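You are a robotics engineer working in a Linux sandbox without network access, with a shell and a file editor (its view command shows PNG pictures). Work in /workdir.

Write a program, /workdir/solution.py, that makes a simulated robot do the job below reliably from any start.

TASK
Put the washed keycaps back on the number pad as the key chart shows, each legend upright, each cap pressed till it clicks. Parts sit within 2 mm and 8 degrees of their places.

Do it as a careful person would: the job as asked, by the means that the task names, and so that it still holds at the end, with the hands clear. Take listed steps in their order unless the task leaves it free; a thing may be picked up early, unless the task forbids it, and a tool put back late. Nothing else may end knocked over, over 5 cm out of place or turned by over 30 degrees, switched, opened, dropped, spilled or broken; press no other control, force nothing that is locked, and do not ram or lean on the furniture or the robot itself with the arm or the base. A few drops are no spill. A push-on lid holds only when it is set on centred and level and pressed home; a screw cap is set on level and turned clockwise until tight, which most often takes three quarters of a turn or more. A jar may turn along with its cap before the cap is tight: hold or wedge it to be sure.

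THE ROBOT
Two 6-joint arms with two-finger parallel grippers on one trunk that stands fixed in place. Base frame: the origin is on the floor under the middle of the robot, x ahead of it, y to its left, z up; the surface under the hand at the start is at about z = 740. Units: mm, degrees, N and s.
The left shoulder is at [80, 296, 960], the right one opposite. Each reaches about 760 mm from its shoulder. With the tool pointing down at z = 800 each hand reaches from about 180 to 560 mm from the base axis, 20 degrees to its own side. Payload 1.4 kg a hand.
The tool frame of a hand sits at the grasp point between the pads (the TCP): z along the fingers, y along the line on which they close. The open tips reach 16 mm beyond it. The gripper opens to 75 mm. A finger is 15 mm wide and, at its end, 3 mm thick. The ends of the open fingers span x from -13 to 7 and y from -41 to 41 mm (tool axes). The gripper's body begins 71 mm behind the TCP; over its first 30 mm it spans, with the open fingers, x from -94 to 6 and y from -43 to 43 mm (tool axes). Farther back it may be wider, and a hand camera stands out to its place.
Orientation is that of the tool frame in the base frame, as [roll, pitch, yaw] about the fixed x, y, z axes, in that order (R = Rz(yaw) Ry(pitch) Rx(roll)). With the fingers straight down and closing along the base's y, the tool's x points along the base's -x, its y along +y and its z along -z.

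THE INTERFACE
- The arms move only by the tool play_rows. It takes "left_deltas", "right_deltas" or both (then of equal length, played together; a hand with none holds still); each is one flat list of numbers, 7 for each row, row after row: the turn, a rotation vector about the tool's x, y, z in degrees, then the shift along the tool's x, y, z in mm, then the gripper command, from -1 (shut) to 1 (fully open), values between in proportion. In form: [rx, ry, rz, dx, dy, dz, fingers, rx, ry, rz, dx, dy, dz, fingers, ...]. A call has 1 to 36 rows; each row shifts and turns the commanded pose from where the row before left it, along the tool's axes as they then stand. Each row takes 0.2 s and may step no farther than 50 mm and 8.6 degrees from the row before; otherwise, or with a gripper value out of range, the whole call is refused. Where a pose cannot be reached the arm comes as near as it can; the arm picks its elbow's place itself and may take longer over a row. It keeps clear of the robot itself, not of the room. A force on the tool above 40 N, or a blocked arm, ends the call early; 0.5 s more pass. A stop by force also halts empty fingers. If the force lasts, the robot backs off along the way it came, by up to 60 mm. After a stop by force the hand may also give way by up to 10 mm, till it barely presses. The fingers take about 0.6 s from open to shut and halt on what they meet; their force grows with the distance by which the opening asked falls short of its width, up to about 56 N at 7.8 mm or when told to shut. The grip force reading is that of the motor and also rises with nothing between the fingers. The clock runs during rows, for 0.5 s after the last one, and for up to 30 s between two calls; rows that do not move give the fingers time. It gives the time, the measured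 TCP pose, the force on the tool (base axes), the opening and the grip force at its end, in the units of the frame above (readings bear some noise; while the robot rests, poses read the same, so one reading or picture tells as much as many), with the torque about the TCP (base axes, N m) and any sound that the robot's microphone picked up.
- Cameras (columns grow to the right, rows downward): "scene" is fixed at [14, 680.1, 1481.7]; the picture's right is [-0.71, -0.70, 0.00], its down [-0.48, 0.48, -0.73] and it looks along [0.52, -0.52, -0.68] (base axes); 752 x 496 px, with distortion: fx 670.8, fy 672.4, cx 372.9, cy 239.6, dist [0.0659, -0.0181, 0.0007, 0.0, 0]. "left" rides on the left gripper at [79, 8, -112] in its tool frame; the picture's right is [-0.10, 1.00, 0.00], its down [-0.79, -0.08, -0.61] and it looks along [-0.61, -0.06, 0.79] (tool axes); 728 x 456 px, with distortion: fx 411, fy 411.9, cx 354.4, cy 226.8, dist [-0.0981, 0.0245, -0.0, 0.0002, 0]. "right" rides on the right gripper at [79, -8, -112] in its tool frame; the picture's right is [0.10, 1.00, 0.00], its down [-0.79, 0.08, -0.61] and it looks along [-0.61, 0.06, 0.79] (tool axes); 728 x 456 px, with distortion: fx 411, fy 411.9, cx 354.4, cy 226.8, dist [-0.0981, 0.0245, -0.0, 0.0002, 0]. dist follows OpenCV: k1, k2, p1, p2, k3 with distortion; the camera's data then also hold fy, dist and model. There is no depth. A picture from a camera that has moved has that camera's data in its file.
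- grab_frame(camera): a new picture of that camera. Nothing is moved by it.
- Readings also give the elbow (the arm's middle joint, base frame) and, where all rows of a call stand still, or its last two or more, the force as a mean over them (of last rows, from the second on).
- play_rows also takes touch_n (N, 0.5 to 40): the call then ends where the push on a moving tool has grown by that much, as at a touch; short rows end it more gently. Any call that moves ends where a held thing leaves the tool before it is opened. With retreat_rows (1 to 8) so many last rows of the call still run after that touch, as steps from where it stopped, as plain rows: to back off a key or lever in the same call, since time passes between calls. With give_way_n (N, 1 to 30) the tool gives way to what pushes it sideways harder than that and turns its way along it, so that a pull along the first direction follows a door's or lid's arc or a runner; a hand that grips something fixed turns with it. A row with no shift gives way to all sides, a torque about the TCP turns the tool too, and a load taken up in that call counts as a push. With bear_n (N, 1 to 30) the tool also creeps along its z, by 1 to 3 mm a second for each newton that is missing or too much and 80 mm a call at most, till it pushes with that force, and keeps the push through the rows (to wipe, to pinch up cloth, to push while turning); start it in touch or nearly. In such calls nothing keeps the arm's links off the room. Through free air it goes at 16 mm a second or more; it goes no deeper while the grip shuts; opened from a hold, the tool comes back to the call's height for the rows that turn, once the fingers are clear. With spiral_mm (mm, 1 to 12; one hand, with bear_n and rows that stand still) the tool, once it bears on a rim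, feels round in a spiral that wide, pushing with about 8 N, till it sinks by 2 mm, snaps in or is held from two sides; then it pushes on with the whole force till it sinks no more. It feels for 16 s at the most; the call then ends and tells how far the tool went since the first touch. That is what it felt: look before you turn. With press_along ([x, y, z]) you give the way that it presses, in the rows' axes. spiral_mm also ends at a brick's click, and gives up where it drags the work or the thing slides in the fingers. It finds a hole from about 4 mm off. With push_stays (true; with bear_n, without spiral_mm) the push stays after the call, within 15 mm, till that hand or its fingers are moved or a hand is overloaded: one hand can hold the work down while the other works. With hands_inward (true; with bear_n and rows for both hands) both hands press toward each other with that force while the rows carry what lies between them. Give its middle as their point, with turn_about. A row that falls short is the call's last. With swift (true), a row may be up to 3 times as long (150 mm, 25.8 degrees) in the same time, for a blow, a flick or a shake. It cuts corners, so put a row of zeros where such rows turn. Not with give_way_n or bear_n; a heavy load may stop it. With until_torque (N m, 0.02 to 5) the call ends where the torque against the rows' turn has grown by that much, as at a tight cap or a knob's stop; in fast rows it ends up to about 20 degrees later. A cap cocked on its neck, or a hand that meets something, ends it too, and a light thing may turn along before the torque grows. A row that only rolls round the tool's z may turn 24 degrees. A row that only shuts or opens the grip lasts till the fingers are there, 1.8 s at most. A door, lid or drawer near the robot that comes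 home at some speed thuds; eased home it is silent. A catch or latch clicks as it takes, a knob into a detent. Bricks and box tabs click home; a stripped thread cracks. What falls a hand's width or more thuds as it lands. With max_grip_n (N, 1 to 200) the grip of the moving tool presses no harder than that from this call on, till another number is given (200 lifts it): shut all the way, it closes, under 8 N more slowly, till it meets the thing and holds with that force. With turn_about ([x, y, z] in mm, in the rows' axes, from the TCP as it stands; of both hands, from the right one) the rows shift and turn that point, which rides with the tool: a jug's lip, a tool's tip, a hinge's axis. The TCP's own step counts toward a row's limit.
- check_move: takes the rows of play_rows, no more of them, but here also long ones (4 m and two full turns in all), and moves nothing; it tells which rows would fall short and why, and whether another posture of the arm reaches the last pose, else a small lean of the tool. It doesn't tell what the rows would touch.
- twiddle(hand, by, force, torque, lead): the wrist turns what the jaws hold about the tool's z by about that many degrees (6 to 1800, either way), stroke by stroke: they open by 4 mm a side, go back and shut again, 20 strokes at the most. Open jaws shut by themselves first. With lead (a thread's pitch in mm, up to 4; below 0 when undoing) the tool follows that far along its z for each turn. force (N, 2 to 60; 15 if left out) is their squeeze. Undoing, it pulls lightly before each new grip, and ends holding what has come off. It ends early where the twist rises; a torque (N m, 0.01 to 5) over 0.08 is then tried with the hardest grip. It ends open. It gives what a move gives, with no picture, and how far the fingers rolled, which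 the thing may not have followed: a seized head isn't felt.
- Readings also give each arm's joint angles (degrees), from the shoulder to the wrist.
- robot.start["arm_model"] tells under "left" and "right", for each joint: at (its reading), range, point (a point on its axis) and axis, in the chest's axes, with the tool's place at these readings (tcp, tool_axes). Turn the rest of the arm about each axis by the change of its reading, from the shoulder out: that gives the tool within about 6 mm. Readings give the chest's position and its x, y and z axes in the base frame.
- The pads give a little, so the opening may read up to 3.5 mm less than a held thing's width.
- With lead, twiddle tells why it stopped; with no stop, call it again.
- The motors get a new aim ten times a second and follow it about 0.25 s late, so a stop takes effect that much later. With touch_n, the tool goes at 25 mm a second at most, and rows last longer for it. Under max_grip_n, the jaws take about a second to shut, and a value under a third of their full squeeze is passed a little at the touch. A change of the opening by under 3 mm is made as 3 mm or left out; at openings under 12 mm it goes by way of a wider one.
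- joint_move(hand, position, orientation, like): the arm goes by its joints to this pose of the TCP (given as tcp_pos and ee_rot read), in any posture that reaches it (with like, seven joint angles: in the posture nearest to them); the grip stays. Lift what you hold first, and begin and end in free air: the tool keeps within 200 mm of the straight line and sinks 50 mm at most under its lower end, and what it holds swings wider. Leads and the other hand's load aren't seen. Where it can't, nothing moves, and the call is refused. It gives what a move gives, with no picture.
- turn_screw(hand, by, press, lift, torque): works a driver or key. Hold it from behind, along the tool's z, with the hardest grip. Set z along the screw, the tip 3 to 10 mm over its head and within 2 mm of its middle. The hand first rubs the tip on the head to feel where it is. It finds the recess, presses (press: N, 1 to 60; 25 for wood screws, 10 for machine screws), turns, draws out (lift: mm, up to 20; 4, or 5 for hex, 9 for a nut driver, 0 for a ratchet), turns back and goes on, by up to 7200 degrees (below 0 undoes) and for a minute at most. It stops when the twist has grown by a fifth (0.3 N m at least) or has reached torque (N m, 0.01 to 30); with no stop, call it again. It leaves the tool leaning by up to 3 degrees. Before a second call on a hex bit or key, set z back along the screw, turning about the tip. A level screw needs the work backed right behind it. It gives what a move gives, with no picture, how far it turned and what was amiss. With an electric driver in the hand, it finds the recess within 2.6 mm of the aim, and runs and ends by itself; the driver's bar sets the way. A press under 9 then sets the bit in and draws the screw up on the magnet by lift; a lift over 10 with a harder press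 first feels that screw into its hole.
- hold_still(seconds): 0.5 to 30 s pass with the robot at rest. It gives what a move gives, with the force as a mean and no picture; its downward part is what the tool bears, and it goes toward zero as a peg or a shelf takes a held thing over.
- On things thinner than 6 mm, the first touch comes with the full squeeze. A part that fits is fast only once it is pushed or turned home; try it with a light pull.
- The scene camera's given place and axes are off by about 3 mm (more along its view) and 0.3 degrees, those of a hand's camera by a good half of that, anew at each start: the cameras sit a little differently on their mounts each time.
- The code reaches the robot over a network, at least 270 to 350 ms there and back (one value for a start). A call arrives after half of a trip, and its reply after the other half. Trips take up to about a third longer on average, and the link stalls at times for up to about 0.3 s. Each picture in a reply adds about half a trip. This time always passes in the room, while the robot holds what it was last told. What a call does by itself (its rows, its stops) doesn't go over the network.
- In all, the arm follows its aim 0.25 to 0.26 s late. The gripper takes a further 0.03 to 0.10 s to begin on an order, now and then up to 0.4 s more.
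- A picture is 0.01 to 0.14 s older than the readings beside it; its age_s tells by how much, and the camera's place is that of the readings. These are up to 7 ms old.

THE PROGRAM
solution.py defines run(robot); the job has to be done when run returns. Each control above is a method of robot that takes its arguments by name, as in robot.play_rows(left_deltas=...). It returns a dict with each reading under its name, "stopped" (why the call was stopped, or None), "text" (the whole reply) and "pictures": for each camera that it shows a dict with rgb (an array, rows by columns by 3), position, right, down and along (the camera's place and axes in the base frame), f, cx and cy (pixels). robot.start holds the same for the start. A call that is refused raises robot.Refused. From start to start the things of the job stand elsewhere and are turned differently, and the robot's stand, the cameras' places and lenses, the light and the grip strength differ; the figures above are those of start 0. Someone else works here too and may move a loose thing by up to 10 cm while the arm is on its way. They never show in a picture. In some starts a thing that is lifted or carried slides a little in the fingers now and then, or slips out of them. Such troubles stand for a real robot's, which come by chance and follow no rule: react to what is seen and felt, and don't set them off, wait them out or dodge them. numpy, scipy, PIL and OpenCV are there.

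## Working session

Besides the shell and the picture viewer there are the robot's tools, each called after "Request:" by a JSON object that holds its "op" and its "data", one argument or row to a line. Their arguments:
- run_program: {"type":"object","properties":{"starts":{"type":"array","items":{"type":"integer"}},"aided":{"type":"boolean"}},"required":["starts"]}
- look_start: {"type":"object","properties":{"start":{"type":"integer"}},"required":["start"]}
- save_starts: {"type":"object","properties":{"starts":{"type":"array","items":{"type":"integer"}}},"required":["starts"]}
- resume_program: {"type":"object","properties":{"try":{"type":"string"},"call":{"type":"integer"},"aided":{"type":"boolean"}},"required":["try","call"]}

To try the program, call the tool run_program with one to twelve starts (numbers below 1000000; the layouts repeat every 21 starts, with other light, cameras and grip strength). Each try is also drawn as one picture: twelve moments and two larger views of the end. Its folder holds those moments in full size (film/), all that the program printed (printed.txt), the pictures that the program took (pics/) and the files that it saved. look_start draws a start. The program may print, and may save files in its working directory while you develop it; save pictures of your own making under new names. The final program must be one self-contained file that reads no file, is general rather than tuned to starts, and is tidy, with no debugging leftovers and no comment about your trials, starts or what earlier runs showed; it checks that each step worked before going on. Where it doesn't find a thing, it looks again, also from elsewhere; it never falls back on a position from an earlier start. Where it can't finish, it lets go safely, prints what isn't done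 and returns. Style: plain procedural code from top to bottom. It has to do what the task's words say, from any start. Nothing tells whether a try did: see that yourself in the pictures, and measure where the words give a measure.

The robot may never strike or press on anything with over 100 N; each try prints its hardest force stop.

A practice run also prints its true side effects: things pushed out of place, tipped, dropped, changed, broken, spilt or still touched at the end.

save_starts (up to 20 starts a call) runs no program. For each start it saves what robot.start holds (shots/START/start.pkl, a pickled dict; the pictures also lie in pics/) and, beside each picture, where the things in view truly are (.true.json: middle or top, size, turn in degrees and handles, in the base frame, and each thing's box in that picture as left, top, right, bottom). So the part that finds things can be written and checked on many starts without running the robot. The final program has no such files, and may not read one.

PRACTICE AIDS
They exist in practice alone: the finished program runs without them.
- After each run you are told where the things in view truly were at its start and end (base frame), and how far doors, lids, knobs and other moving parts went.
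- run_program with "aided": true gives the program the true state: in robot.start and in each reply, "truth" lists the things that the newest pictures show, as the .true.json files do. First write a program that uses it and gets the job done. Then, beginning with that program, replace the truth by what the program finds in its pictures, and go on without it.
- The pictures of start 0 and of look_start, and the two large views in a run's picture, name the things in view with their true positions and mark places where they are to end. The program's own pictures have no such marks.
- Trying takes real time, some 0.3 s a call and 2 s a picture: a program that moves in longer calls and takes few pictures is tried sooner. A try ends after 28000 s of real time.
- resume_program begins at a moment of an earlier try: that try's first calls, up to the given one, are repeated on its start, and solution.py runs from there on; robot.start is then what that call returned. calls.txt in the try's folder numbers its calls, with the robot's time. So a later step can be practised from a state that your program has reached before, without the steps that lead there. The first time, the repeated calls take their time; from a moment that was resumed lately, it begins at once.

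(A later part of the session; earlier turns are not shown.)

```bash
cd /workdir && wc -l src/* && cat dev/build.sh && cat src/a_geom.py src/b_edges.py
```

```text
  143 src/a_geom.py
  217 src/b_edges.py
  244 src/c_motion.py
  163 src/d_see.py
   80 src/e_legend.py
  193 src/f_world.py
  182 src/g_plan.py
  320 src/h_act.py
   67 src/z_dev.py
 1609 total
#!/bin/bash
# usage: build.sh [extra.py]  -> development build
cd /workdir; cat src/[a-y]_*.py src/z_dev.py > dev/lib.py; cat dev/lib.py $1 > solution.py
"""Put the keycaps back on the number pad, guided by the hand cameras.

Units are mm and degrees. Poses are 4 x 4 matrices. A cap's frame sits in the middle
of its underside, x towards the top of its legend; the pad's frame sits on the table
under the middle of the keys, x towards the maker's name.
"""
from types import SimpleNamespace

import cv2
import numpy as np
from numpy.linalg import inv, norm
from scipy.ndimage import gaussian_filter1d, maximum_filter1d
from scipy.optimize import linear_sum_assignment

TABLE_Z = 740.0
PITCH = 19.05
PLATE_Z = 16.0
STEM_TOP = 28.3
SEAT_Z = 24.0
CAP_HEIGHT = 12.3
UPRIGHT, ON_SIDE, ON_TOP = 0, 101, 180

# The key chart: row (towards the back) and column (towards the left), in key pitches.
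CHART = {"Num": (2, 1.5), "/": (2, 0.5), "*": (2, -0.5), "-": (2, -1.5),
         "7": (1, 1.5), "8": (1, 0.5), "9": (1, -0.5), "+": (0.5, -1.5),
         "4": (0, 1.5), "5": (0, 0.5), "6": (0, -0.5),
         "1": (-1, 1.5), "2": (-1, 0.5), "3": (-1, -0.5), "Enter": (-1.5, -1.5),
         "0": (-2, 1), ".": (-2, -0.5)}

MAT, CASE, PLATE, BLACK, RED, LIGHT, DARK, ORANGE, FINGER = range(9)
COLOURS = np.array([(62, 108, 78), (60, 74, 92), (130, 138, 132), (22, 26, 28), (125, 35, 35),
                    (128, 143, 114), (56, 70, 66), (160, 85, 25), (38, 42, 40)], float)

HANDS = ("left", "right")
JOINTS = [0, 1, 3, 4, 5, 6]
FRICTION = np.array([0.46, 1.4, 0.5, 0.7, 0.64, 0.6])
STIFFNESS = np.array([1.4, 1.4, 1.4, 0.2, 0.2, 0.2])
SHOULDER_OUT, UPPER_ARM, FOREARM, WRIST_LINK, WRIST, STRAIGHT_ELBOW = 20, 264, 252.2, 74, (-44, 0, -166.25), 13.76
MOUNT = {"left": (-28.46, -31.36, 91.76, 79, 8, -112), "right": (-30.59, -27.72, 81.1, 79, -8, -112)}

S = SimpleNamespace()


# ---------------------------------------------------------------- poses

def turn(vector):
    return cv2.Rodrigues(np.radians(np.asarray(vector, float)))[0]


def turn_vector(R):
    sine = np.array([R[2, 1] - R[1, 2], R[0, 2] - R[2, 0], R[1, 0] - R[0, 1]]) / 2
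    size, cosine = norm(sine), (np.trace(R) - 1) / 2
    if cosine < -0.99:
        return np.degrees(cv2.Rodrigues(np.ascontiguousarray(R))[0].ravel())
    return np.degrees(sine * (np.arctan2(size, cosine) / size if size > 1e-9 else 1))


def frame(R, position):
    T = np.eye(4)
    T[:3, :3], T[:3, 3] = R, position
    return T


def pose(six):
    return frame(turn(six[:3]), six[3:])


def six(T):
    return np.r_[turn_vector(T[:3, :3]), T[:3, 3]]


def shift(x, y, z):
    return frame(np.eye(3), (x, y, z))


def flat(x, y, yaw, z=TABLE_Z):
    return pose((0, 0, yaw, x, y, z))


def yaw_of(T):
    return np.degrees(np.arctan2(T[1, 0], T[0, 0]))


def wrap(angle, period=360):
    return (angle + period / 2) % period - period / 2


def apply(T, points):
    return np.asarray(points, float) @ T[:3, :3].T + T[:3, 3]


def difference(A, B):
    """The turn and the shift, in the outer frame, that take pose B to pose A."""
    return np.r_[turn_vector(A[:3, :3] @ B[:3, :3].T), A[:3, 3] - B[:3, 3]]


def moved(T, change):
    return frame(turn(change[:3]) @ T[:3, :3], T[:3, 3] + change[3:])


# ---------------------------------------------------------------- arm kinematics

def forward(hand, q):
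    """The tool's pose at joint angles q, and its change for a degree of each joint."""
    model = S.robot.start["arm_model"][hand]
    R, t, points, axes = np.eye(3), np.array(S.robot.start["chest position"]), [], []
    for angle, i in zip(q, JOINTS):
        axis, point = np.array(model["axis"][i]), np.array(model["point"][i])
        axis /= norm(axis)
        points.append(R @ point + t)
        axes.append(R @ axis)
        step = turn(axis * (angle - model["at"][i]))
        t, R = t + R @ (point - step @ point), R @ step
    u, _, v = np.linalg.svd(R @ np.array(model["tool_axes"]).T)
    T = frame(u @ v, R @ model["tcp"] + t)
    return T, np.c_[axes, np.radians(np.cross(axes, T[:3, 3] - points))].T


def arm_base(hand):
    return np.add(S.robot.start["chest position"], S.robot.start["arm_model"][hand]["point"][0]) * (1, 1, 0)


def inverse(hand, T):
    """Joint angles for a tool pose, elbow up. Beyond its reach the arm points at the pose."""
    mirror = 1 if hand == "left" else -1
    wrist = apply(T, WRIST) - arm_base(hand)
    heading = np.degrees(np.arctan2(wrist[1], wrist[0]))
    M = turn((0, 0, -heading)) @ T[:3, :3] * (-1, 1, -1)
    pitch, side, roll = np.arctan2(M[0, 2], M[2, 2]), -np.arcsin(M[1, 2]), np.arctan2(M[1, 0], M[1, 1])
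    out = norm(wrist[:2]) + WRIST_LINK * np.sin(pitch) - SHOULDER_OUT
    up = wrist[2] + WRIST_LINK * np.cos(pitch) - S.robot.start["chest position"][2]
    bend = np.arccos(np.clip((out ** 2 + up ** 2 - UPPER_ARM ** 2 - FOREARM ** 2) / (2 * UPPER_ARM * FOREARM), -1, 1))
    lean = np.arctan2(out, up) - np.arctan2(FOREARM * np.sin(bend), UPPER_ARM + FOREARM * np.cos(bend))
    lean, bend, pitch, side, roll = np.degrees([lean, bend, pitch, side, roll])
    bend += STRAIGHT_ELBOW
    return np.array([-mirror * heading, lean, bend, 180 + pitch - lean - bend, 90 + mirror * side, mirror * roll])


def read_pose(reply, hand):
    roll, pitch, yaw = reply[hand + "_ee_rot"]
    return frame(turn((0, 0, yaw)) @ turn((0, pitch, 0)) @ turn((roll, 0, 0)), reply[hand + "_tcp_pos"])


# ---------------------------------------------------------------- solid models

EDGES = np.array([(0, 1), (1, 2), (2, 3), (3, 0), (4, 5), (5, 6), (6, 7), (7, 4), (0, 4), (1, 5), (2, 6), (3, 7)])
FACES = np.array([(0, 1, 5), (1, 2, 6), (2, 3, 7), (3, 0, 4), (4, 5, 6), (0, 2, 1)])
TOP_FACE = 4


def block(middle, foot, top, z0, z1):
    """The eight corners of a tapered block with the given half sizes at foot and top."""
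    signs = np.array([(1, 1), (-1, 1), (-1, -1), (1, -1)])
    return np.r_[np.c_[signs * foot + middle, [z0] * 4], np.c_[signs * top + middle, [z1] * 4]]


def colour_of(key):
    return ORANGE if key == "Enter" else DARK if key in ("Num", "/", "*", "-", "+") else LIGHT


def extra_size(key):
    return np.array([key in ("+", "Enter"), key == "0"]) * PITCH / 2


def cap_corners(key):
    return block((0, 0), 9 + extra_size(key), 6.87 + extra_size(key), 0, CAP_HEIGHT)


def resting(key, roll):
    """The pose of a cap that rests at the origin, rolled backwards by so much about its longer axis."""
    R = turn((0, -roll, 0)) @ turn((0, 0, 90 if roll and extra_size(key)[0] else 0))
    corners = cap_corners(key) @ R.T
    return frame(R, -np.r_[corners[:, :2].mean(0), corners[:, 2].min()])


def cap_model(key, roll=0):
    return apply(resting(key, roll), cap_corners(key))[None], np.array([colour_of(key)])


def symmetry(key, roll):
    """The least turn on the table after which a cap's outline is the same."""
    return 360 if roll % 180 else 180 if extra_size(key).any() else 90


def seat(key):
    return shift(*np.multiply(CHART[key], PITCH), SEAT_Z)


def pad_model(seated):
    solids = [block((5.27, 0), (62, 46.13), (62, 46.13), 2, PLATE_Z - 0.8),
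              block((0, 0), (48.62, 39.05), (48.62, 39.05), PLATE_Z - 0.02, PLATE_Z)]
    colours = [CASE, PLATE]
    for key in CHART:
        at = seat(key)[:2, 3]
        solids.append(block(at, 6.96, 5.32, PLATE_Z, PLATE_Z + 4.67))
        solids.append(block(at, (2.6, 3.35), (2.6, 3.35), PLATE_Z + 4.67, PLATE_Z + 8.04))
        colours += [BLACK, RED]
        if key in seated:
            solids.append(apply(seat(key), cap_corners(key)))
            colours.append(colour_of(key))
        else:
            solids += [block(at, half, half, PLATE_Z + 8.04, STEM_TOP) for half in ((1.95, 0.55), (0.55, 1.95))]
            colours += [RED, RED]
    return np.array(solids), np.array(colours)


TIP = np.array([6.4, 0, 15.0])


def gripper_model(width):
    """Both fingers and the gripper's body, in the tool frame."""
    solids = []
    for inner in (-width / 2 - 1e-3, width / 2 + 1e-3):
        rings = [[(front, inner, z), (back, inner, z),
                  (back, inner + np.sign(inner) * thick, z), (front, inner + np.sign(inner) * thick, z)]
                 for front, back, thick, z in ((6.4, -5.3, 2.75, 14.8), (6.2, -25.4, 7.56, -11.3), (7, -42.8, 23.95, -53.2))]
        solids += [rings[1] + rings[0], rings[2] + rings[1]]
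    half = (50, 62)
    solids.append(block((-44, 0), half, half, -85, -57))
    return np.array(solids, float), np.full(5, FINGER)


def placed(T, model):
    return apply(T, model[0]), model[1]


def joined(models):
    return np.concatenate([m[0] for m in models]), np.concatenate([m[1] for m in models])


# ---------------------------------------------------------------- fitting models to a picture

def contrast(a, b):
    """The direction of the change of colour from b to a; against the mat, without what shading would give."""
    change, other = COLOURS[a] - COLOURS[b], a + b - MAT
    if MAT in (a, b) and other != FINGER:
        shaded, part = (COLOURS[MAT], 1) if other in (LIGHT, ORANGE) else (COLOURS[other], 0.85)
        change = change - part * shaded * (change @ shaded) / (shaded @ shaded)
    return change / max(norm(change), 1)


CONTRAST = np.array([[contrast(a, b) for b in range(len(COLOURS))] for a in range(len(COLOURS))])


def project(picture, points):
    x, y = points[..., 0] / points[..., 2], points[..., 1] / points[..., 2]
    k1, k2, p1, p2, k3 = picture["dist"]
    r = x * x + y * y
    return np.stack([picture["f"] * (x * k + 2 * p1 * x * y + p2 * (r + 2 * x * x)) + picture["cx"],
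                     picture["fy"] * (y * k + p1 * (r + 2 * y * y) + 2 * p2 * x * y) + picture["cy"]], -1)


def rays(picture, pixels):
    K = np.array([[picture["f"], 0, picture["cx"]], [0, picture["fy"], picture["cy"]], [0, 0, 1]])
    plain = cv2.undistortPoints(np.asarray(pixels, float).reshape(-1, 1, 2), K, np.asarray(picture["dist"], float))
    return np.c_[plain[:, 0], np.ones(len(plain))]


def cast(solids, directions):
    """For each ray from the camera: the depth, solid and face that it meets first."""
    a, b, c = (solids[:, FACES[:, i]] for i in range(3))
    normals = np.cross(b - a, c - a)
    normals *= np.sign((normals * (a - solids.mean(1)[:, None])).sum(2))[..., None]
    offsets = (normals * a).sum(2)
    outline = solids[..., :2] / np.maximum(solids[..., 2:], 1)
    depth, solid, face = np.full(len(directions), 1e9), np.full(len(directions), -1), np.zeros(len(directions), int)
    x, y = directions[:, 0], directions[:, 1]
    for i, (low, high) in enumerate(zip(outline.min(1), outline.max(1))):
        k = np.nonzero((x >= low[0]) & (x <= high[0]) & (y >= low[1]) & (y <= high[1]))[0]
        slope = directions[k] @ normals[i].T
        t = offsets[i] / np.where(abs(slope) < 1e-9, 1e-9, slope)
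        entry = np.where(slope < 0, t, 0)
        first = entry.max(1)
        hit = (first < np.where(slope >= 0, t, 1e9).min(1)) & (first < depth[k])
        depth[k[hit]], solid[k[hit]], face[k[hit]] = first[hit], i, entry.argmax(1)[hit]
    return depth, solid, face


def edge_points(picture, scene, count, spacing=3.0):
    """Points on the visible edges of the scene's first solids, their normals, and the change of colour across."""
    solids, colours = scene
    starts, ends = (solids[:count, EDGES[:, i]].reshape(-1, 3) for i in range(2))
    across = ends / ends[:, 2:] - starts / starts[:, 2:]
    length = norm(across, axis=1) * picture["f"] * (np.minimum(starts[:, 2], ends[:, 2]) > 20)
    n = np.clip((length - 2) // spacing, 0, 150).astype(int)
    edge = np.repeat(np.arange(len(n)), n)
    part = (np.arange(len(edge)) - np.repeat(np.cumsum(n) - n, n) + 1) / (n[edge] + 1)
    points = starts[edge] + (ends - starts)[edge] * part[:, None]
    normals = across[edge][:, [1, 0, 2]] * (-1, 1, 0) / norm(across[edge], axis=1)[:, None]
    directions, pixels = points / points[:, 2:], project(picture, points)
    inside = ((pixels > 4) & (pixels < np.array(picture["rgb"].shape[1::-1]) - 5) & (abs(directions[:, :2]) < 1.2)).all(1)
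    points, normals, directions = points[inside], normals[inside], directions[inside]
    probes = [directions + normals * offset / picture["f"] for offset in (0, 0.3, -0.3, 1.6, -1.6)]
    depth, solid, _ = (a.reshape(5, -1) for a in cast(solids, np.vstack(probes)))
    seen = np.r_[colours, MAT][solid]
    good = (depth[0] > points[:, 2] - 0.3) & (seen[1] == seen[3]) & (seen[2] == seen[4]) & (seen[1] != seen[2])
    return points[good], normals[good], CONTRAST[seen[1], seen[2]][good]


def find_edges(picture, points, normals, change, reach):
    """Search across each model edge for the picture's edge: its place, direction and weight."""
    pixels = project(picture, points)
    normals = project(picture, points + normals * 0.01) - pixels
    normals /= norm(normals, axis=1)[:, None]
    steps = np.arange(-reach - 2, reach + 2.01, 0.25)
    line = (pixels[:, None] + normals[:, None] * steps[:, None]).astype(np.float32)
    values = cv2.remap(picture["rgb"], line[..., 0], line[..., 1], cv2.INTER_CUBIC, borderMode=cv2.BORDER_REPLICATE)
    profile = np.einsum("nsc,nc->ns", values, change)
    slope = gaussian_filter1d(profile, 2.5, axis=1, order=1) * 4
    i, k = np.arange(len(slope)), 8 + (slope * np.exp(-0.5 * (steps / (1.5 * reach)) ** 2))[:, 8:-8].argmax(1)
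    for _ in range(2):
        k = k + np.where(slope[i, k + 1] > slope[i, k], 1, np.where(slope[i, k - 1] > slope[i, k], -1, 0))
    before, peak, after = slope[i, k - 1], slope[i, k], slope[i, k + 1]
    offset = steps[k] + np.clip(0.5 * (before - after) / np.minimum(before - 2 * peak + after, -1e-6), -1, 1) / 4
    weight = np.minimum(peak / 10, 1) * ((peak > 2.5) & (peak >= before) & (peak >= after))
    return pixels + normals * offset[:, None], normals, weight


def slid(picture, T, model, others, reach):
    """Slide a model across the picture, by up to so many pixels, to where its edges match best."""
    points, normals, change = edge_points(picture, joined([placed(T, model)] + others), len(model[0]), 5.0)
    if len(points) < 10:
        return T
    smooth = cv2.GaussianBlur(picture["rgb"], (0, 0), 1.2)
    steps = np.arange(-reach, reach + 0.1, 1.5)
    moves = np.dstack(np.meshgrid(steps, steps)).reshape(-1, 2)
    pixels = project(picture, points)[:, None] + moves
    ahead, behind = (cv2.remap(smooth, (pixels + side * normals[:, None, :2]).astype(np.float32), None,
                               cv2.INTER_LINEAR, borderMode=cv2.BORDER_REPLICATE) for side in (1.5, -1.5))
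    match = np.tanh(np.einsum("nsc,nc->ns", ahead - behind, change) / 25).mean(0)
    return shift(*moves[match.argmax()] * points[:, 2].mean() / picture["f"], 0) @ T


def fit(picture, T, model, others, spread, reaches=(6, 4, 2, 2)):
    """Refine a model's pose T in the camera's frame by its edges.

    spread is how far T may be off, about and along the model's own axes. Gives the pose,
    the information that the picture holds on it, and the share and count of matching edges."""
    guess, prior = T, np.diag(1 / np.square(np.array(spread, float)))
    for reach in reaches:
        points, normals, change = edge_points(picture, joined([placed(T, model)] + others), len(model[0]))
        if len(points) < 10:
            return SimpleNamespace(T=guess, information=np.zeros((6, 6)), share=0.0, count=0, points=0)
        found, normals, strength = find_edges(picture, points, normals, change, reach)
        points = apply(inv(T), points)
        pixels = project(picture, apply(T, points))
        J = np.stack([((project(picture, apply(T @ pose(d / 100), points)) - pixels) * normals).sum(1) * 100
                      for d in np.eye(6)], 1)
        for _ in range(4):
            error = ((found - project(picture, apply(T, points))) * normals).sum(1)
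            weight = strength / (1 + (4 * error / reach) ** 2)
            information = J.T @ (J * weight[:, None])
            T = T @ pose(np.linalg.solve(information + prior, J.T @ (weight * error) + prior @ six(inv(T) @ guess)))
    good = (strength > 0) & (abs(error) < 0.8)
    if DEBUG:  #DEV
        picture.setdefault("marks", []).append((found - normals * error[:, None], good))  #DEV
    return SimpleNamespace(T=T, information=information, share=good.mean(), count=int(good.sum()), points=len(good))
```

```bash
cd /workdir && cat src/c_motion.py
```

```text
# ---------------------------------------------------------------- where the hands truly are

# Per arm the filter holds: four joint offsets that turn the tool, an offset of its place in the base
# and in the tool frame, five terms that vary with posture, and a local rest that fades as the arm moves.
ARM_SPREAD = np.r_[0.8, 3.5, 3.5, 3.5, [4] * 6, [2] * 5]
LOCAL_SPREAD = np.array([0.35, 0.35, 0.35, 1.5, 1.5, 1.5])
ARM_STATE = {"left": slice(0, 21), "right": slice(21, 42)}
LOCAL_STATE = {"left": slice(15, 21), "right": slice(36, 42)}
PAD_STATE = slice(42, 45)


def error_terms(hand, q):
    """How the filter's state turns and shifts the tool at joint angles q."""
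    T, J = forward(hand, q)
    terms = np.zeros((6, 45))
    arm = terms[:, ARM_STATE[hand]]
    arm[:3, :4] = J[:3, [0, 3, 4, 5]]
    arm[3:, 4:15] = np.c_[np.eye(3), T[:3, :3] - S.home[hand][0][:3, :3], (J - S.home[hand][1])[3:, :5]]
    arm[:, 15:] = np.eye(6)
    return terms


def pose_at(hand, q):
    """Where the tool truly stands at the joint readings q."""
    return moved(forward(hand, q)[0], error_terms(hand, q) @ S.state)


def tool_pose(hand):
    return moved(S.read[hand], error_terms(hand, S.joints[hand]) @ S.state)


def camera_pose(hand):
    return tool_pose(hand) @ S.mount[hand]


def joints_for(hand, T):
    """The joint readings at which the tool truly stands at T."""
    q = inverse(hand, T)
    for _ in range(2):
        q = inverse(hand, moved(T, -error_terms(hand, q) @ S.state))
    return q


def pad_pose():
    return flat(*S.state[PAD_STATE])


def learn(hand, seen, on_pad=False):
    """Update the filter from a fitted thing that lies flat on the table, or from the pad as a landmark."""
    tool = tool_pose(hand)
    found = tool @ S.mount[hand] @ seen.T
    expected = pad_pose() if on_pad else flat(found[0, 3], found[1, 3], yaw_of(found))
    terms = error_terms(hand, S.joints[hand])
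    terms[3:] += np.radians(np.cross(terms[:3].T, found[:3, 3] - tool[:3, 3])).T
    terms[[3, 4, 2], PAD_STATE] = -np.eye(3)
    axes = np.kron(np.eye(2), found[:3, :3])
    floor = np.diag(np.square([0.15] * 3 + [0.2] * 3 if on_pad else [2] * 3 + [0.5] * 3))
    noise = axes @ inv(seen.information + 1e-4 * np.eye(6)) @ axes.T * 0.6 + floor
    rows = slice(None) if on_pad else [0, 1, 5]
    terms, noise, error = terms[rows], noise[rows][:, rows], difference(expected, found)[rows]
    if error @ np.linalg.solve(terms @ S.doubt @ terms.T + noise, error) > 35:
        print("      SURPRISE", on_pad, error)  #DEV
        if not on_pad:
            return
        S.doubt[PAD_STATE, PAD_STATE] += np.diag(np.square([50, 50, 20]))
    gain = S.doubt @ terms.T @ inv(terms @ S.doubt @ terms.T + noise)
    S.state = S.state + gain @ error
    S.doubt = S.doubt - gain @ terms @ S.doubt
    S.doubt = (S.doubt + S.doubt.T) / 2


def take_pose(hand, T, q):
    """Note a new reading of the tool's pose; what was learnt locally fades with the way gone."""
    at, J = forward(hand, q)
    q = q + np.linalg.solve(J, difference(T, at))
    keep, local = np.exp(-(norm(q - S.joints[hand]) + 0.2) / 25), LOCAL_STATE[hand]
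    S.state[local] *= keep
    S.doubt[local] *= keep
    S.doubt[:, local] *= keep
    S.doubt[local, local] += np.diag((1 - keep ** 2) * LOCAL_SPREAD ** 2)
    S.read[hand], S.joints[hand] = T, q


def take_reading(reply):
    S.reading = reply
    for hand in HANDS:
        take_pose(hand, read_pose(reply, hand), np.array(reply[hand + "_joint angles"])[JOINTS])


def begin(robot):
    S.robot, S.reading = robot, robot.start
    S.read = {hand: read_pose(robot.start, hand) for hand in HANDS}
    S.joints = {hand: np.array(robot.start[hand + "_joint angles"])[JOINTS] for hand in HANDS}
    S.aim, S.aim_joints = dict(S.read), dict(S.joints)
    S.opening = {hand: S.reading[hand + "_width"] for hand in HANDS}
    S.mount = {hand: pose(MOUNT[hand]) for hand in HANDS}
    S.calibrated, S.fresh = {hand: 0 for hand in HANDS}, {hand: 0 for hand in HANDS}
    S.seated, S.caps, S.held, S.pad_found = set(), [], None, False
    S.misses = {key: 0 for key in KEYS}
    S.bare, S.parked = np.zeros(MAP.shape[:2], bool), set()
    S.home = {hand: forward(hand, (0, 40, 80, 40, 90, 0)) for hand in HANDS}
    S.state = np.zeros(45)
    S.doubt = np.diag(np.r_[ARM_SPREAD, LOCAL_SPREAD, ARM_SPREAD, LOCAL_SPREAD, 100, 100, 20] ** 2)
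    S.unknown, S.views = search_area(), survey_views()


# ---------------------------------------------------------------- moving

LIFTING, WRIST_JOINTS = [1, 3], [3, 4, 5]


def send(hand, aims, **options):
    """Aim the joints at a list of angles, a row each; an entry may also be a new opening. Gives what was heard."""
    S.parked.discard(hand)
    S.fresh[hand] -= 1
    rows = []
    for aim in aims:
        if np.ndim(aim) == 0:
            S.opening[hand], aim = aim, S.aim_joints[hand]
        step = six(inv(S.aim[hand]) @ forward(hand, aim)[0])
        parts = int(max(norm(step[:3]) / 7.5, norm(step[3:]) / 40)) + 1
        for between in np.linspace(S.aim_joints[hand], aim, parts + 1)[1:]:
            T = forward(hand, between)[0]
            rows.append([*six(inv(S.aim[hand]) @ T), min(S.opening[hand] / 37.5 - 1, 1)])
            S.aim[hand] = T
        S.aim_joints[hand] = aim
    heard = ""
    for first in range(0, len(rows), 36):
        take_reading(S.robot.play_rows(**{hand + "_deltas": np.ravel(rows[first:first + 36]).tolist()}, **options))
        heard += " ".join(line for line in S.reading["text"].splitlines() if line.startswith("heard"))
        if S.reading["stopped"] or "out of reach" in S.reading["text"]:
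            S.aim[hand], S.aim_joints[hand], S.fresh[hand] = S.read[hand], S.joints[hand], 0
            break
    trace(hand, len(rows))  #DEV
    return heard


def renew_aim(hand):
    """When the commanded pose is in doubt, send the arm to where it stands, so that it is known exactly."""
    if S.fresh[hand] > 0:
        return
    try:
        reply = S.robot.joint_move(hand=hand, position=S.reading[hand + "_tcp_pos"],
                                   orientation=S.reading[hand + "_ee_rot"])
    except S.robot.Refused:
        print("      RENEW REFUSED")  #DEV
        return
    S.aim[hand], S.aim_joints[hand], S.fresh[hand] = S.read[hand], S.joints[hand], 40
    take_reading(reply)


def play(hand, path):
    """Lead the joints through a list of angles with their friction made up for, and leave them slack."""
    aims, side = [], np.zeros(6)
    for before, q in zip([S.joints[hand]] + path, path):
        side = np.clip(side + (q - before) / 0.1, -1, 1)
        aims.append(q + side * FRICTION)
    send(hand, aims + aims[-1:] + path[-1:])
    if (abs(S.joints[hand] - path[-1]) > FRICTION + 0.6).any():
        S.fresh[hand] = 0


def grip_pose(tilt, ahead, height):
    """The tool's pose over a point: leaning outwards, the fingers' lowest corners so far ahead and above."""
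    R = turn((0, 180 - tilt, 0))
    return frame(R, (ahead, 0, height) - R @ TIP)


def eased(start, end, count):
    return [start + (end - start) * (1 - np.cos(a)) / 2 for a in np.linspace(0, np.pi, count + 1)[1:]]


def tip_error(hand, q, T):
    return difference(T @ shift(*TIP), pose_at(hand, q) @ shift(*TIP))


def solved(hand, q, T, joints, scale=np.diag([0.02, 0.02, 0.2, 1, 1, 1])):
    """The angles that, from q and by these joints alone, bring the fingertips nearest to where they are at T."""
    q = q.copy()
    for _ in range(3):
        q[joints] += np.linalg.lstsq(scale @ forward(hand, q)[1][:, joints], scale @ tip_error(hand, q, T))[0]
    return q


def raised(hand, q, height):
    return solved(hand, q, shift(0, 0, height) @ pose_at(hand, q), LIFTING)


def rise(hand, height):
    play(hand, [raised(hand, S.joints[hand], height * part) for part in (0.04, 0.1, 0.2, 0.35, 0.6, 1)])


def settle(hand, q, height):
    """Come down on to joint angles q from this height."""
    renew_aim(hand)
    top = raised(hand, q, height)
    short = pose_at(hand, top)[2, 3] - tool_pose(hand)[2, 3]
    start = [raised(hand, S.joints[hand], short)] if short > 0 else []
    play(hand, start + [top + (q - top) * part for part in (0, 0, 0.35, 0.65, 0.87, 1)])
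    print("      miss", S.joints[hand] - q)  #DEV


def reach(hand, T, height, tolerance):
    """Bring the fingertips to within a tolerance of a pose: ahead, aside and in height.

    The joints stick and slip, so as few as will do are used: kicks of the wrist, or else a new descent."""
    scale = np.kron(np.eye(2), turn((0, 0, -yaw_of(T)))) / np.r_[3, 3, 2, tolerance][:, None]
    error = lambda q: abs(scale @ tip_error(hand, q, T)).max()
    kick, step = np.ones(6), np.zeros(6)
    for attempt in range(8):
        q, allowed = S.joints[hand], 1 + 0.06 * attempt
        print("      reach", scale @ tip_error(hand, q, T))  #DEV
        if error(q) < allowed or attempt and S.reading["stopped"]:
            return
        last, step = step, solved(hand, q, T, WRIST_JOINTS, scale) - q
        if error(q + step) < allowed - 0.25 and abs(step[3:5]).max() < 1.2:
            step[abs(step) < 0.08] = 0
            kick = np.where(step * last > 0.5 * last ** 2, kick + 0.15, 1)
            send(hand, [q + step + np.sign(step) * kick * FRICTION] * 3 + [q + step])
        else:
            goal, step = solved(hand, q, T, [1] + WRIST_JOINTS, scale), np.zeros(6)
            settle(hand, goal if error(goal) < 0.75 else joints_for(hand, T), height)


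def lower(hand, T, beyond):
    """Go straight down to a pose and aim so far beyond it, so that what is met is pressed lightly."""
    q, end = S.joints[hand], solved(hand, S.joints[hand], T, LIFTING)
    past = raised(hand, end, -beyond)
    path = eased(q, end, 8)[1:-1] + [end + (past - end) * part for part in (0, 0.3, 0.6, 1, 1)]
    return send(hand, [p + np.sign(past - q) * FRICTION for p in path])


def push(hand, force):
    """Press straight down on what holds the tool up, by aiming each joint as far ahead as its spring needs."""
    give = -np.degrees(forward(hand, S.joints[hand])[1][5]) / 1000 / STIFFNESS
    aim = S.joints[hand] + give * force + FRICTION * (0, 1, 1, 0, 0, 0)
    return send(hand, np.linspace(S.aim_joints[hand], aim, 5)[[1, 2, 3, 4, 4]])


def ease_off(hand):
    """Take the push off the tool, so that it stays where it is when the fingers open."""
    send(hand, [(S.aim_joints[hand] + S.joints[hand]) / 2, S.joints[hand], S.joints[hand]])
```

```bash
cd /workdir && cat src/d_see.py src/e_legend.py | cut -c1-220
```

```text
# ---------------------------------------------------------------- finding things

def developed(picture):
    """A copy of the picture with its colours balanced on the green mat, and a mask of what is not mat."""
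    rgb = picture["rgb"].astype(np.float32)
    smooth = cv2.GaussianBlur(rgb, (0, 0), 1.0)
    logs = np.log(smooth + 3)
    hue = logs[..., 1:2] - logs[..., ::2]
    green = (hue[..., 0] > 0.2) & (hue.sum(2) > 0.5) & (hue[..., 1] > 0.05)
    if not green.any():
        green[:] = True
    mask = (np.median(hue[green], axis=0) - hue > (0.16, 0.2)).any(2).astype(np.uint8)
    for operation in (cv2.MORPH_OPEN, cv2.MORPH_CLOSE):
        mask = cv2.morphologyEx(mask, operation, np.ones((3, 3), np.uint8))
    gain = COLOURS[MAT] / np.maximum(np.median(smooth[green], axis=0), 1)
    return dict(picture, rgb=rgb * gain.astype(np.float32), things=mask > 0)


def snapshot(hand, tag=""):
    reply = S.robot.grab_frame(camera=hand)
    picture = developed(reply["pictures"][hand])
    keep(hand, picture, reply, tag)  #DEV
    return picture


def own_gripper(hand):
    return placed(inv(S.mount[hand]), gripper_model(S.reading[hand + "_width"]))


def calibrate(hand, picture):
    """Find how the camera truly sits on the hand, from the outline of the open fingers."""
    solids, colours = gripper_model(S.reading[hand + "_width"])
    given = inv(pose(MOUNT[hand]))
    seen = fit(picture, given, (solids[:4], colours[:4]), [placed(given, (solids[4:], colours[4:]))],
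               (0.1, 0.1, 0.1, 4, 4, 4), (12, 8, 5, 3, 2, 2))
    if seen.count > S.calibrated[hand]:
        S.mount[hand], S.calibrated[hand] = inv(seen.T), seen.count
    return seen


def outline_mask(picture, solids, margin=0):
    mask = np.zeros(picture["rgb"].shape[:2], np.uint8)
    for solid in solids:
        line = solid[EDGES[:, 0]] + (solid[EDGES[:, 1]] - solid[EDGES[:, 0]]) * np.linspace(0, 1, 5)[:, None, None]
        line = line[line[..., 2] > 5]
        line = line[(abs(line[:, :2]) < 1.6 * line[:, 2:]).all(1)]
        if len(line) > 2:
            hull = cv2.convexHull((project(picture, line) * 16).round().astype(np.int32))
            cv2.fillConvexPoly(mask, hull, 1, shift=4)
    return cv2.dilate(mask, np.ones((2 * margin + 1,) * 2, np.uint8)) > 0


def on_plane(picture, camera, pixel, z):
    direction = camera[:3, :3] @ rays(picture, pixel)[0]
    return camera[:3, 3] + direction * (z - camera[2, 3]) / min(direction[2], -0.05)


def sampled(picture, image, points):
    """The image at points given in the camera's frame; zero where they are out of view."""
    ahead = (abs(points[..., :2]) < 1.3 * points[..., 2:]).all(-1)
    pixels = np.where(ahead[..., None], project(picture, np.where(ahead[..., None], points, 1)), -9)
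    return cv2.remap(np.asarray(image, np.float32), pixels.astype(np.float32), None, cv2.INTER_LINEAR)


def search_pad(hand, picture, front):
    """Look for the pad anywhere in the picture, by comparing its drawn likeness with a view from above."""
    camera, model = camera_pose(hand), pad_model(S.seated)
    step, level = 1.5, TABLE_Z + 20
    x, y = np.meshgrid(np.arange(250, 800, step), np.arange(-250, 450, step), indexing="ij")
    points = apply(inv(camera), np.dstack([x, y, np.full_like(x, level)]))
    known = sampled(picture, ~outline_mask(picture, joined(front)[0], 5), points)[..., None] > 0.99
    view = (sampled(picture, picture["rgb"] / COLOURS[MAT], points) - 1) * known
    view = cv2.GaussianBlur(np.clip(view, -1, 1.2), (0, 0), 1.2)
    near = np.dstack([*np.meshgrid(*[np.arange(-60, 61) * step] * 2, indexing="ij"), np.zeros((121, 121))])
    guesses = []
    for yaw in range(-30, 31, 6):
        place = np.array([520, 100, level])
        for _ in range(2):
            directions = apply(inv(camera), place + near).reshape(-1, 3)
            solids = placed(inv(camera) @ flat(*place[:2], yaw), model)[0]
            hit = cast(solids, directions / np.maximum(directions[:, 2:], 1))[1]
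            likeness = (COLOURS[np.r_[model[1], MAT][hit]] / COLOURS[MAT] - 1).reshape(121, 121, 3)
            likeness = cv2.GaussianBlur(likeness.astype(np.float32), (0, 0), 1.2)
            match = cv2.matchTemplate(view, likeness, cv2.TM_CCORR_NORMED)
            i, j = np.unravel_index(np.nan_to_num(match).argmax(), match.shape)
            place = np.array([x[i + 60, 0], y[0, j + 60], level])
        guesses.append((match[i, j], flat(*place[:2], yaw)))
    guesses.sort(key=lambda guess: -guess[0])
    fits = [fit(picture, inv(camera) @ T, model, front, (6, 6, 6, 15, 15, 15), (8, 6, 4, 3, 2, 2))
            for _, T in guesses[:3]]
    return max(fits, key=lambda seen: seen.share * seen.count)


def farther(T, distance):
    return shift(*T[:3, 3] * distance / norm(T[:3, 3])) @ T


def fit_cap(picture, T, kind, roll, others, spread):
    """Fit a cap by its edges. Pale caps look a little larger, and so nearer, than they are; dark ones smaller."""
    nearer = {LIGHT: 1.15, DARK: -1.2, ORANGE: 0}[colour_of(kind)]
    seen = fit(picture, farther(T, -nearer), cap_model(kind, roll), others, spread, (4, 3, 2, 2))
    seen.T, seen.kind, seen.roll = farther(seen.T, nearer), kind, roll
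    return seen


def kinds_like(pixels):
    """A key of each shape that comes in the colour of these pixels."""
    red, _, blue = np.median(pixels, axis=0)
    if blue < 0.75 * red:
        return ["Enter"]
    red, _, blue = np.median(pixels[pixels.sum(1) >= np.percentile(pixels.sum(1), 55)], axis=0)
    return ["1", "0"] if blue < 1.055 * red else ["-", "+"]


def fit_patch(picture, camera, patch, hidden, front, roll):
    """Fit a cap that lies this way up to a patch of the picture that is of about a cap's size."""
    pixels = np.argwhere(patch)
    middle, (top, left), (bottom, right) = pixels.mean(0)[::-1], np.maximum(pixels.min(0) - 30, 0), pixels.max(0) + 30
    part, shown = patch[top:bottom, left:right], ~hidden[top:bottom, left:right]
    tries = []
    for kind in kinds_like(picture["rgb"][patch]):
        corners = cap_model(kind, roll)[0][0]
        place = on_plane(picture, camera, middle, TABLE_Z + corners[:, 2].mean())
        for yaw in range(0, symmetry(kind, roll), 10):
            T = flat(*place[:2], yaw)
            hull = cv2.convexHull(project(picture, apply(inv(camera) @ T, corners)).astype(np.float32))
            moments = cv2.moments(hull)
            centre = np.array([moments["m10"], moments["m01"]]) / moments["m00"]
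            T[:2, 3] += (place - on_plane(picture, camera, centre, place[2]))[:2]
            drawn = np.zeros(part.shape, np.uint8)
            cv2.fillConvexPoly(drawn, ((hull + middle - centre - (left, top)) * 16).astype(np.int32), 1, shift=4)
            both = drawn[part].sum()
            tries.append((both / (len(pixels) + drawn[shown].sum() - both), kind, T))
    tries.sort(key=lambda t: -t[0])
    other_ways = [t for t in tries if abs(wrap(yaw_of(t[2]) - yaw_of(tries[0][2]))) > 45 and roll == ON_SIDE]
    fits = []
    for overlap, kind, T in tries[:1] + other_ways[:1]:
        fits.append(fit_cap(picture, inv(camera) @ T, kind, roll, front, (1.5, 1.5, 10, 5, 5, 5)))
        fits[-1].overlap = overlap
    return max(fits, key=merit)


def merit(seen):
    return seen.share + 2 * seen.overlap


def find_caps(hand, picture, front):
    """Fit a cap to each cap-sized patch on the mat; front lists the models of what else is in view."""
    camera, hidden = camera_pose(hand), outline_mask(picture, joined(front)[0], 4)
    rim = np.pad(hidden[3:-3, 3:-3], 3, constant_values=True)
    rim = cv2.dilate(rim.astype(np.uint8), np.ones((3, 3), np.uint8)) > 0
    count, labels, stats, middles = cv2.connectedComponentsWithStats((picture["things"] & ~hidden).astype(np.uint8))
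    found = []
    for i in range(1, count):
        distance = apply(inv(camera), on_plane(picture, camera, middles[i], TABLE_Z + 6))[2]
        if 150 < stats[i, 4] * (distance / picture["f"]) ** 2 < 1500 and distance < 450:
            seen = fit_patch(picture, camera, labels == i, hidden, front)
            seen.whole = not rim[labels == i].any() and seen.overlap > 0.7 and seen.share > 0.5
            if seen.overlap > 0.6 and seen.share > 0.5:
                found.append(seen)
    return found


# ---------------------------------------------------------------- reading legends

# Each legend as pen strokes, in tenths of a millimetre to the right of and above the cap's middle.
STROKES = {
    "Num": "-49,-15 -49,18 -26,-15 -26,18 | -13,9 -12,-12 -5,-14 4,-13 4,9 | 18,-15 19,8 33,7 33,-15 | 33,7 47,8 49,-15",
    "/": "-7,-36 7,36",
    "*": "-2,15 -2,28 | -17,18 -2,15 12,18 | -11,2 -2,15 7,2",
    "-": "-28,15 30,15",
    "+": "-29,6 29,6 | 0,-23 0,35",
    ".": "0,-28 0,-30",
    "Enter": "-34,14 -51,14 -51,-13 -34,-13 | -51,1 -36,1 | -22,-14 -22,5 -6,5 -6,-14 | 7,12 7,-14 "
             "| 32,-12 20,-12 20,4 32,4 35,-3 20,-3 | 46,-13 46,6 51,7",
    "0": "0,33 13,28 19,10 19,-10 13,-28 0,-33 -13,-28 -19,-10 -19,10 -13,28 0,33",
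    "1": "-15,24 3,33 3,-31 | -16,-31 21,-31",
    "2": "-19,21 -9,31 5,31 17,22 13,6 -14,-19 -21,-32 19,-32",
    "3": "-18,23 -9,32 10,31 19,19 9,1 -2,1 | 9,1 20,-16 14,-30 -7,-33 -20,-22",
    "4": "13,-32 13,32 5,29 -25,-17 22,-17",
    "5": "17,33 -15,33 -17,2 3,7 17,3 22,-16 12,-30 -6,-32 -19,-23",
    "6": "16,25 2,33 -13,27 -20,6 -16,-25 -1,-33 16,-28 19,-8 11,3 -3,4 -20,-5 | -25,-50 25,-50",
    "7": "-19,32 22,32 0,-8 -6,-33",
    "8": "0,2 13,7 19,21 9,33 -9,33 -19,21 -13,7 0,2 15,-4 21,-19 11,-32 -11,-32 -21,-19 -15,-4 0,2",
    "9": "-19,-24 -6,-32 12,-27 20,-2 14,27 0,34 -17,29 -21,9 -11,-4 8,-3 19,8 | -25,-50 25,-50"}
KEYS = list(CHART)
UNLIKELY = 40.0
LEGIBLE = 0.68


def drawn_legend(key):
    """A key's legend at four pixels to the millimetre."""
    ink = np.zeros((720, 720), np.uint8)
    for stroke in STROKES[key].split("|"):
        points = np.array([point.split(",") for point in stroke.split()], int) * (4, -4) + 360
        cv2.polylines(ink, [points], False, 255, 30 if key in ("Num", "Enter", "*") else 46)
    ink = cv2.resize(ink, (72, 72), interpolation=cv2.INTER_AREA).astype(np.float32)
    return (ink + ink[::-1, ::-1]) / 2 if key in ("0", "/") else ink


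LEGENDS = {key: drawn_legend(key) for key in KEYS}
SHIFTS = np.dstack(np.meshgrid(*[np.arange(-12, 13)] * 2, indexing="ij"))


def top_face(picture, T, kind):
    """The ink on the top of the cap at T without its shading, how the camera blurs it, and how much it can tell."""
    steps = (23.5 - np.arange(48)) / 4
    points = apply(T, np.dstack([*np.meshgrid(steps, steps, indexing="ij"), np.full((48, 48), CAP_HEIGHT)]))
    grey = sampled(picture, picture["rgb"].mean(2), points)
    ink, shading = -np.log(grey + 5) if colour_of(kind) == LIGHT else grey, norm(T[:3, 3]) / 30
    pixels = project(picture, points)
    spread = np.c_[pixels[25, 24] - pixels[24, 24], pixels[24, 25] - pixels[24, 24]]
    blur = np.exp(-0.5 * np.square(SHIFTS[4:-4, 4:-4] @ spread.T / 0.8).sum(2)).astype(np.float32)
    return SimpleNamespace(ink=ink - cv2.GaussianBlur(ink, (0, 0), shading), shading=shading, blur=blur,
                           worth=min(abs(np.linalg.det(spread)) * 150, 60))


def likeness(face, key, quarter):
    """How well a face matches a legend turned by so many quarters, at each of the shifts."""
    legend = cv2.filter2D(np.rot90(LEGENDS[key], quarter), -1, face.blur)
    legend -= cv2.GaussianBlur(legend, (0, 0), face.shading)
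    return np.maximum(cv2.matchTemplate(legend, face.ink, cv2.TM_CCOEFF_NORMED), 0)


def legend_shift(face, key, quarter=0):
    """How far from its place on the face the legend appears, ahead and aside; very far if it does not."""
    match = likeness(face, key, quarter)
    S.match = match.max(), SHIFTS.reshape(-1, 2)[match.argmax()] / 4  #DEV
    return SHIFTS.reshape(-1, 2)[match.argmax()] / 4 if match.max() > LEGIBLE else np.full(2, 99.0)


def read_legend(face, kind):
    """For each key and quarter turn: how unlikely it is that the face shows that legend. None if it shows none."""
    doubt = np.full((len(KEYS), 4), np.inf)
    for i, key in enumerate(KEYS):
        for quarter in range(4):
            if colour_of(key) == colour_of(kind) and (np.roll(extra_size(key), quarter) == extra_size(kind)).all():
                doubt[i, quarter] = (face.worth * np.log(1.02 - likeness(face, key, quarter) ** 2)
                                     + 0.35 * np.square(SHIFTS).sum(2)).min()
    i, quarter = divmod(doubt.argmin(), 4)
    return np.minimum(doubt - doubt.min(), UNLIKELY) if norm(legend_shift(face, KEYS[i], quarter)) < 1.5 else None
```

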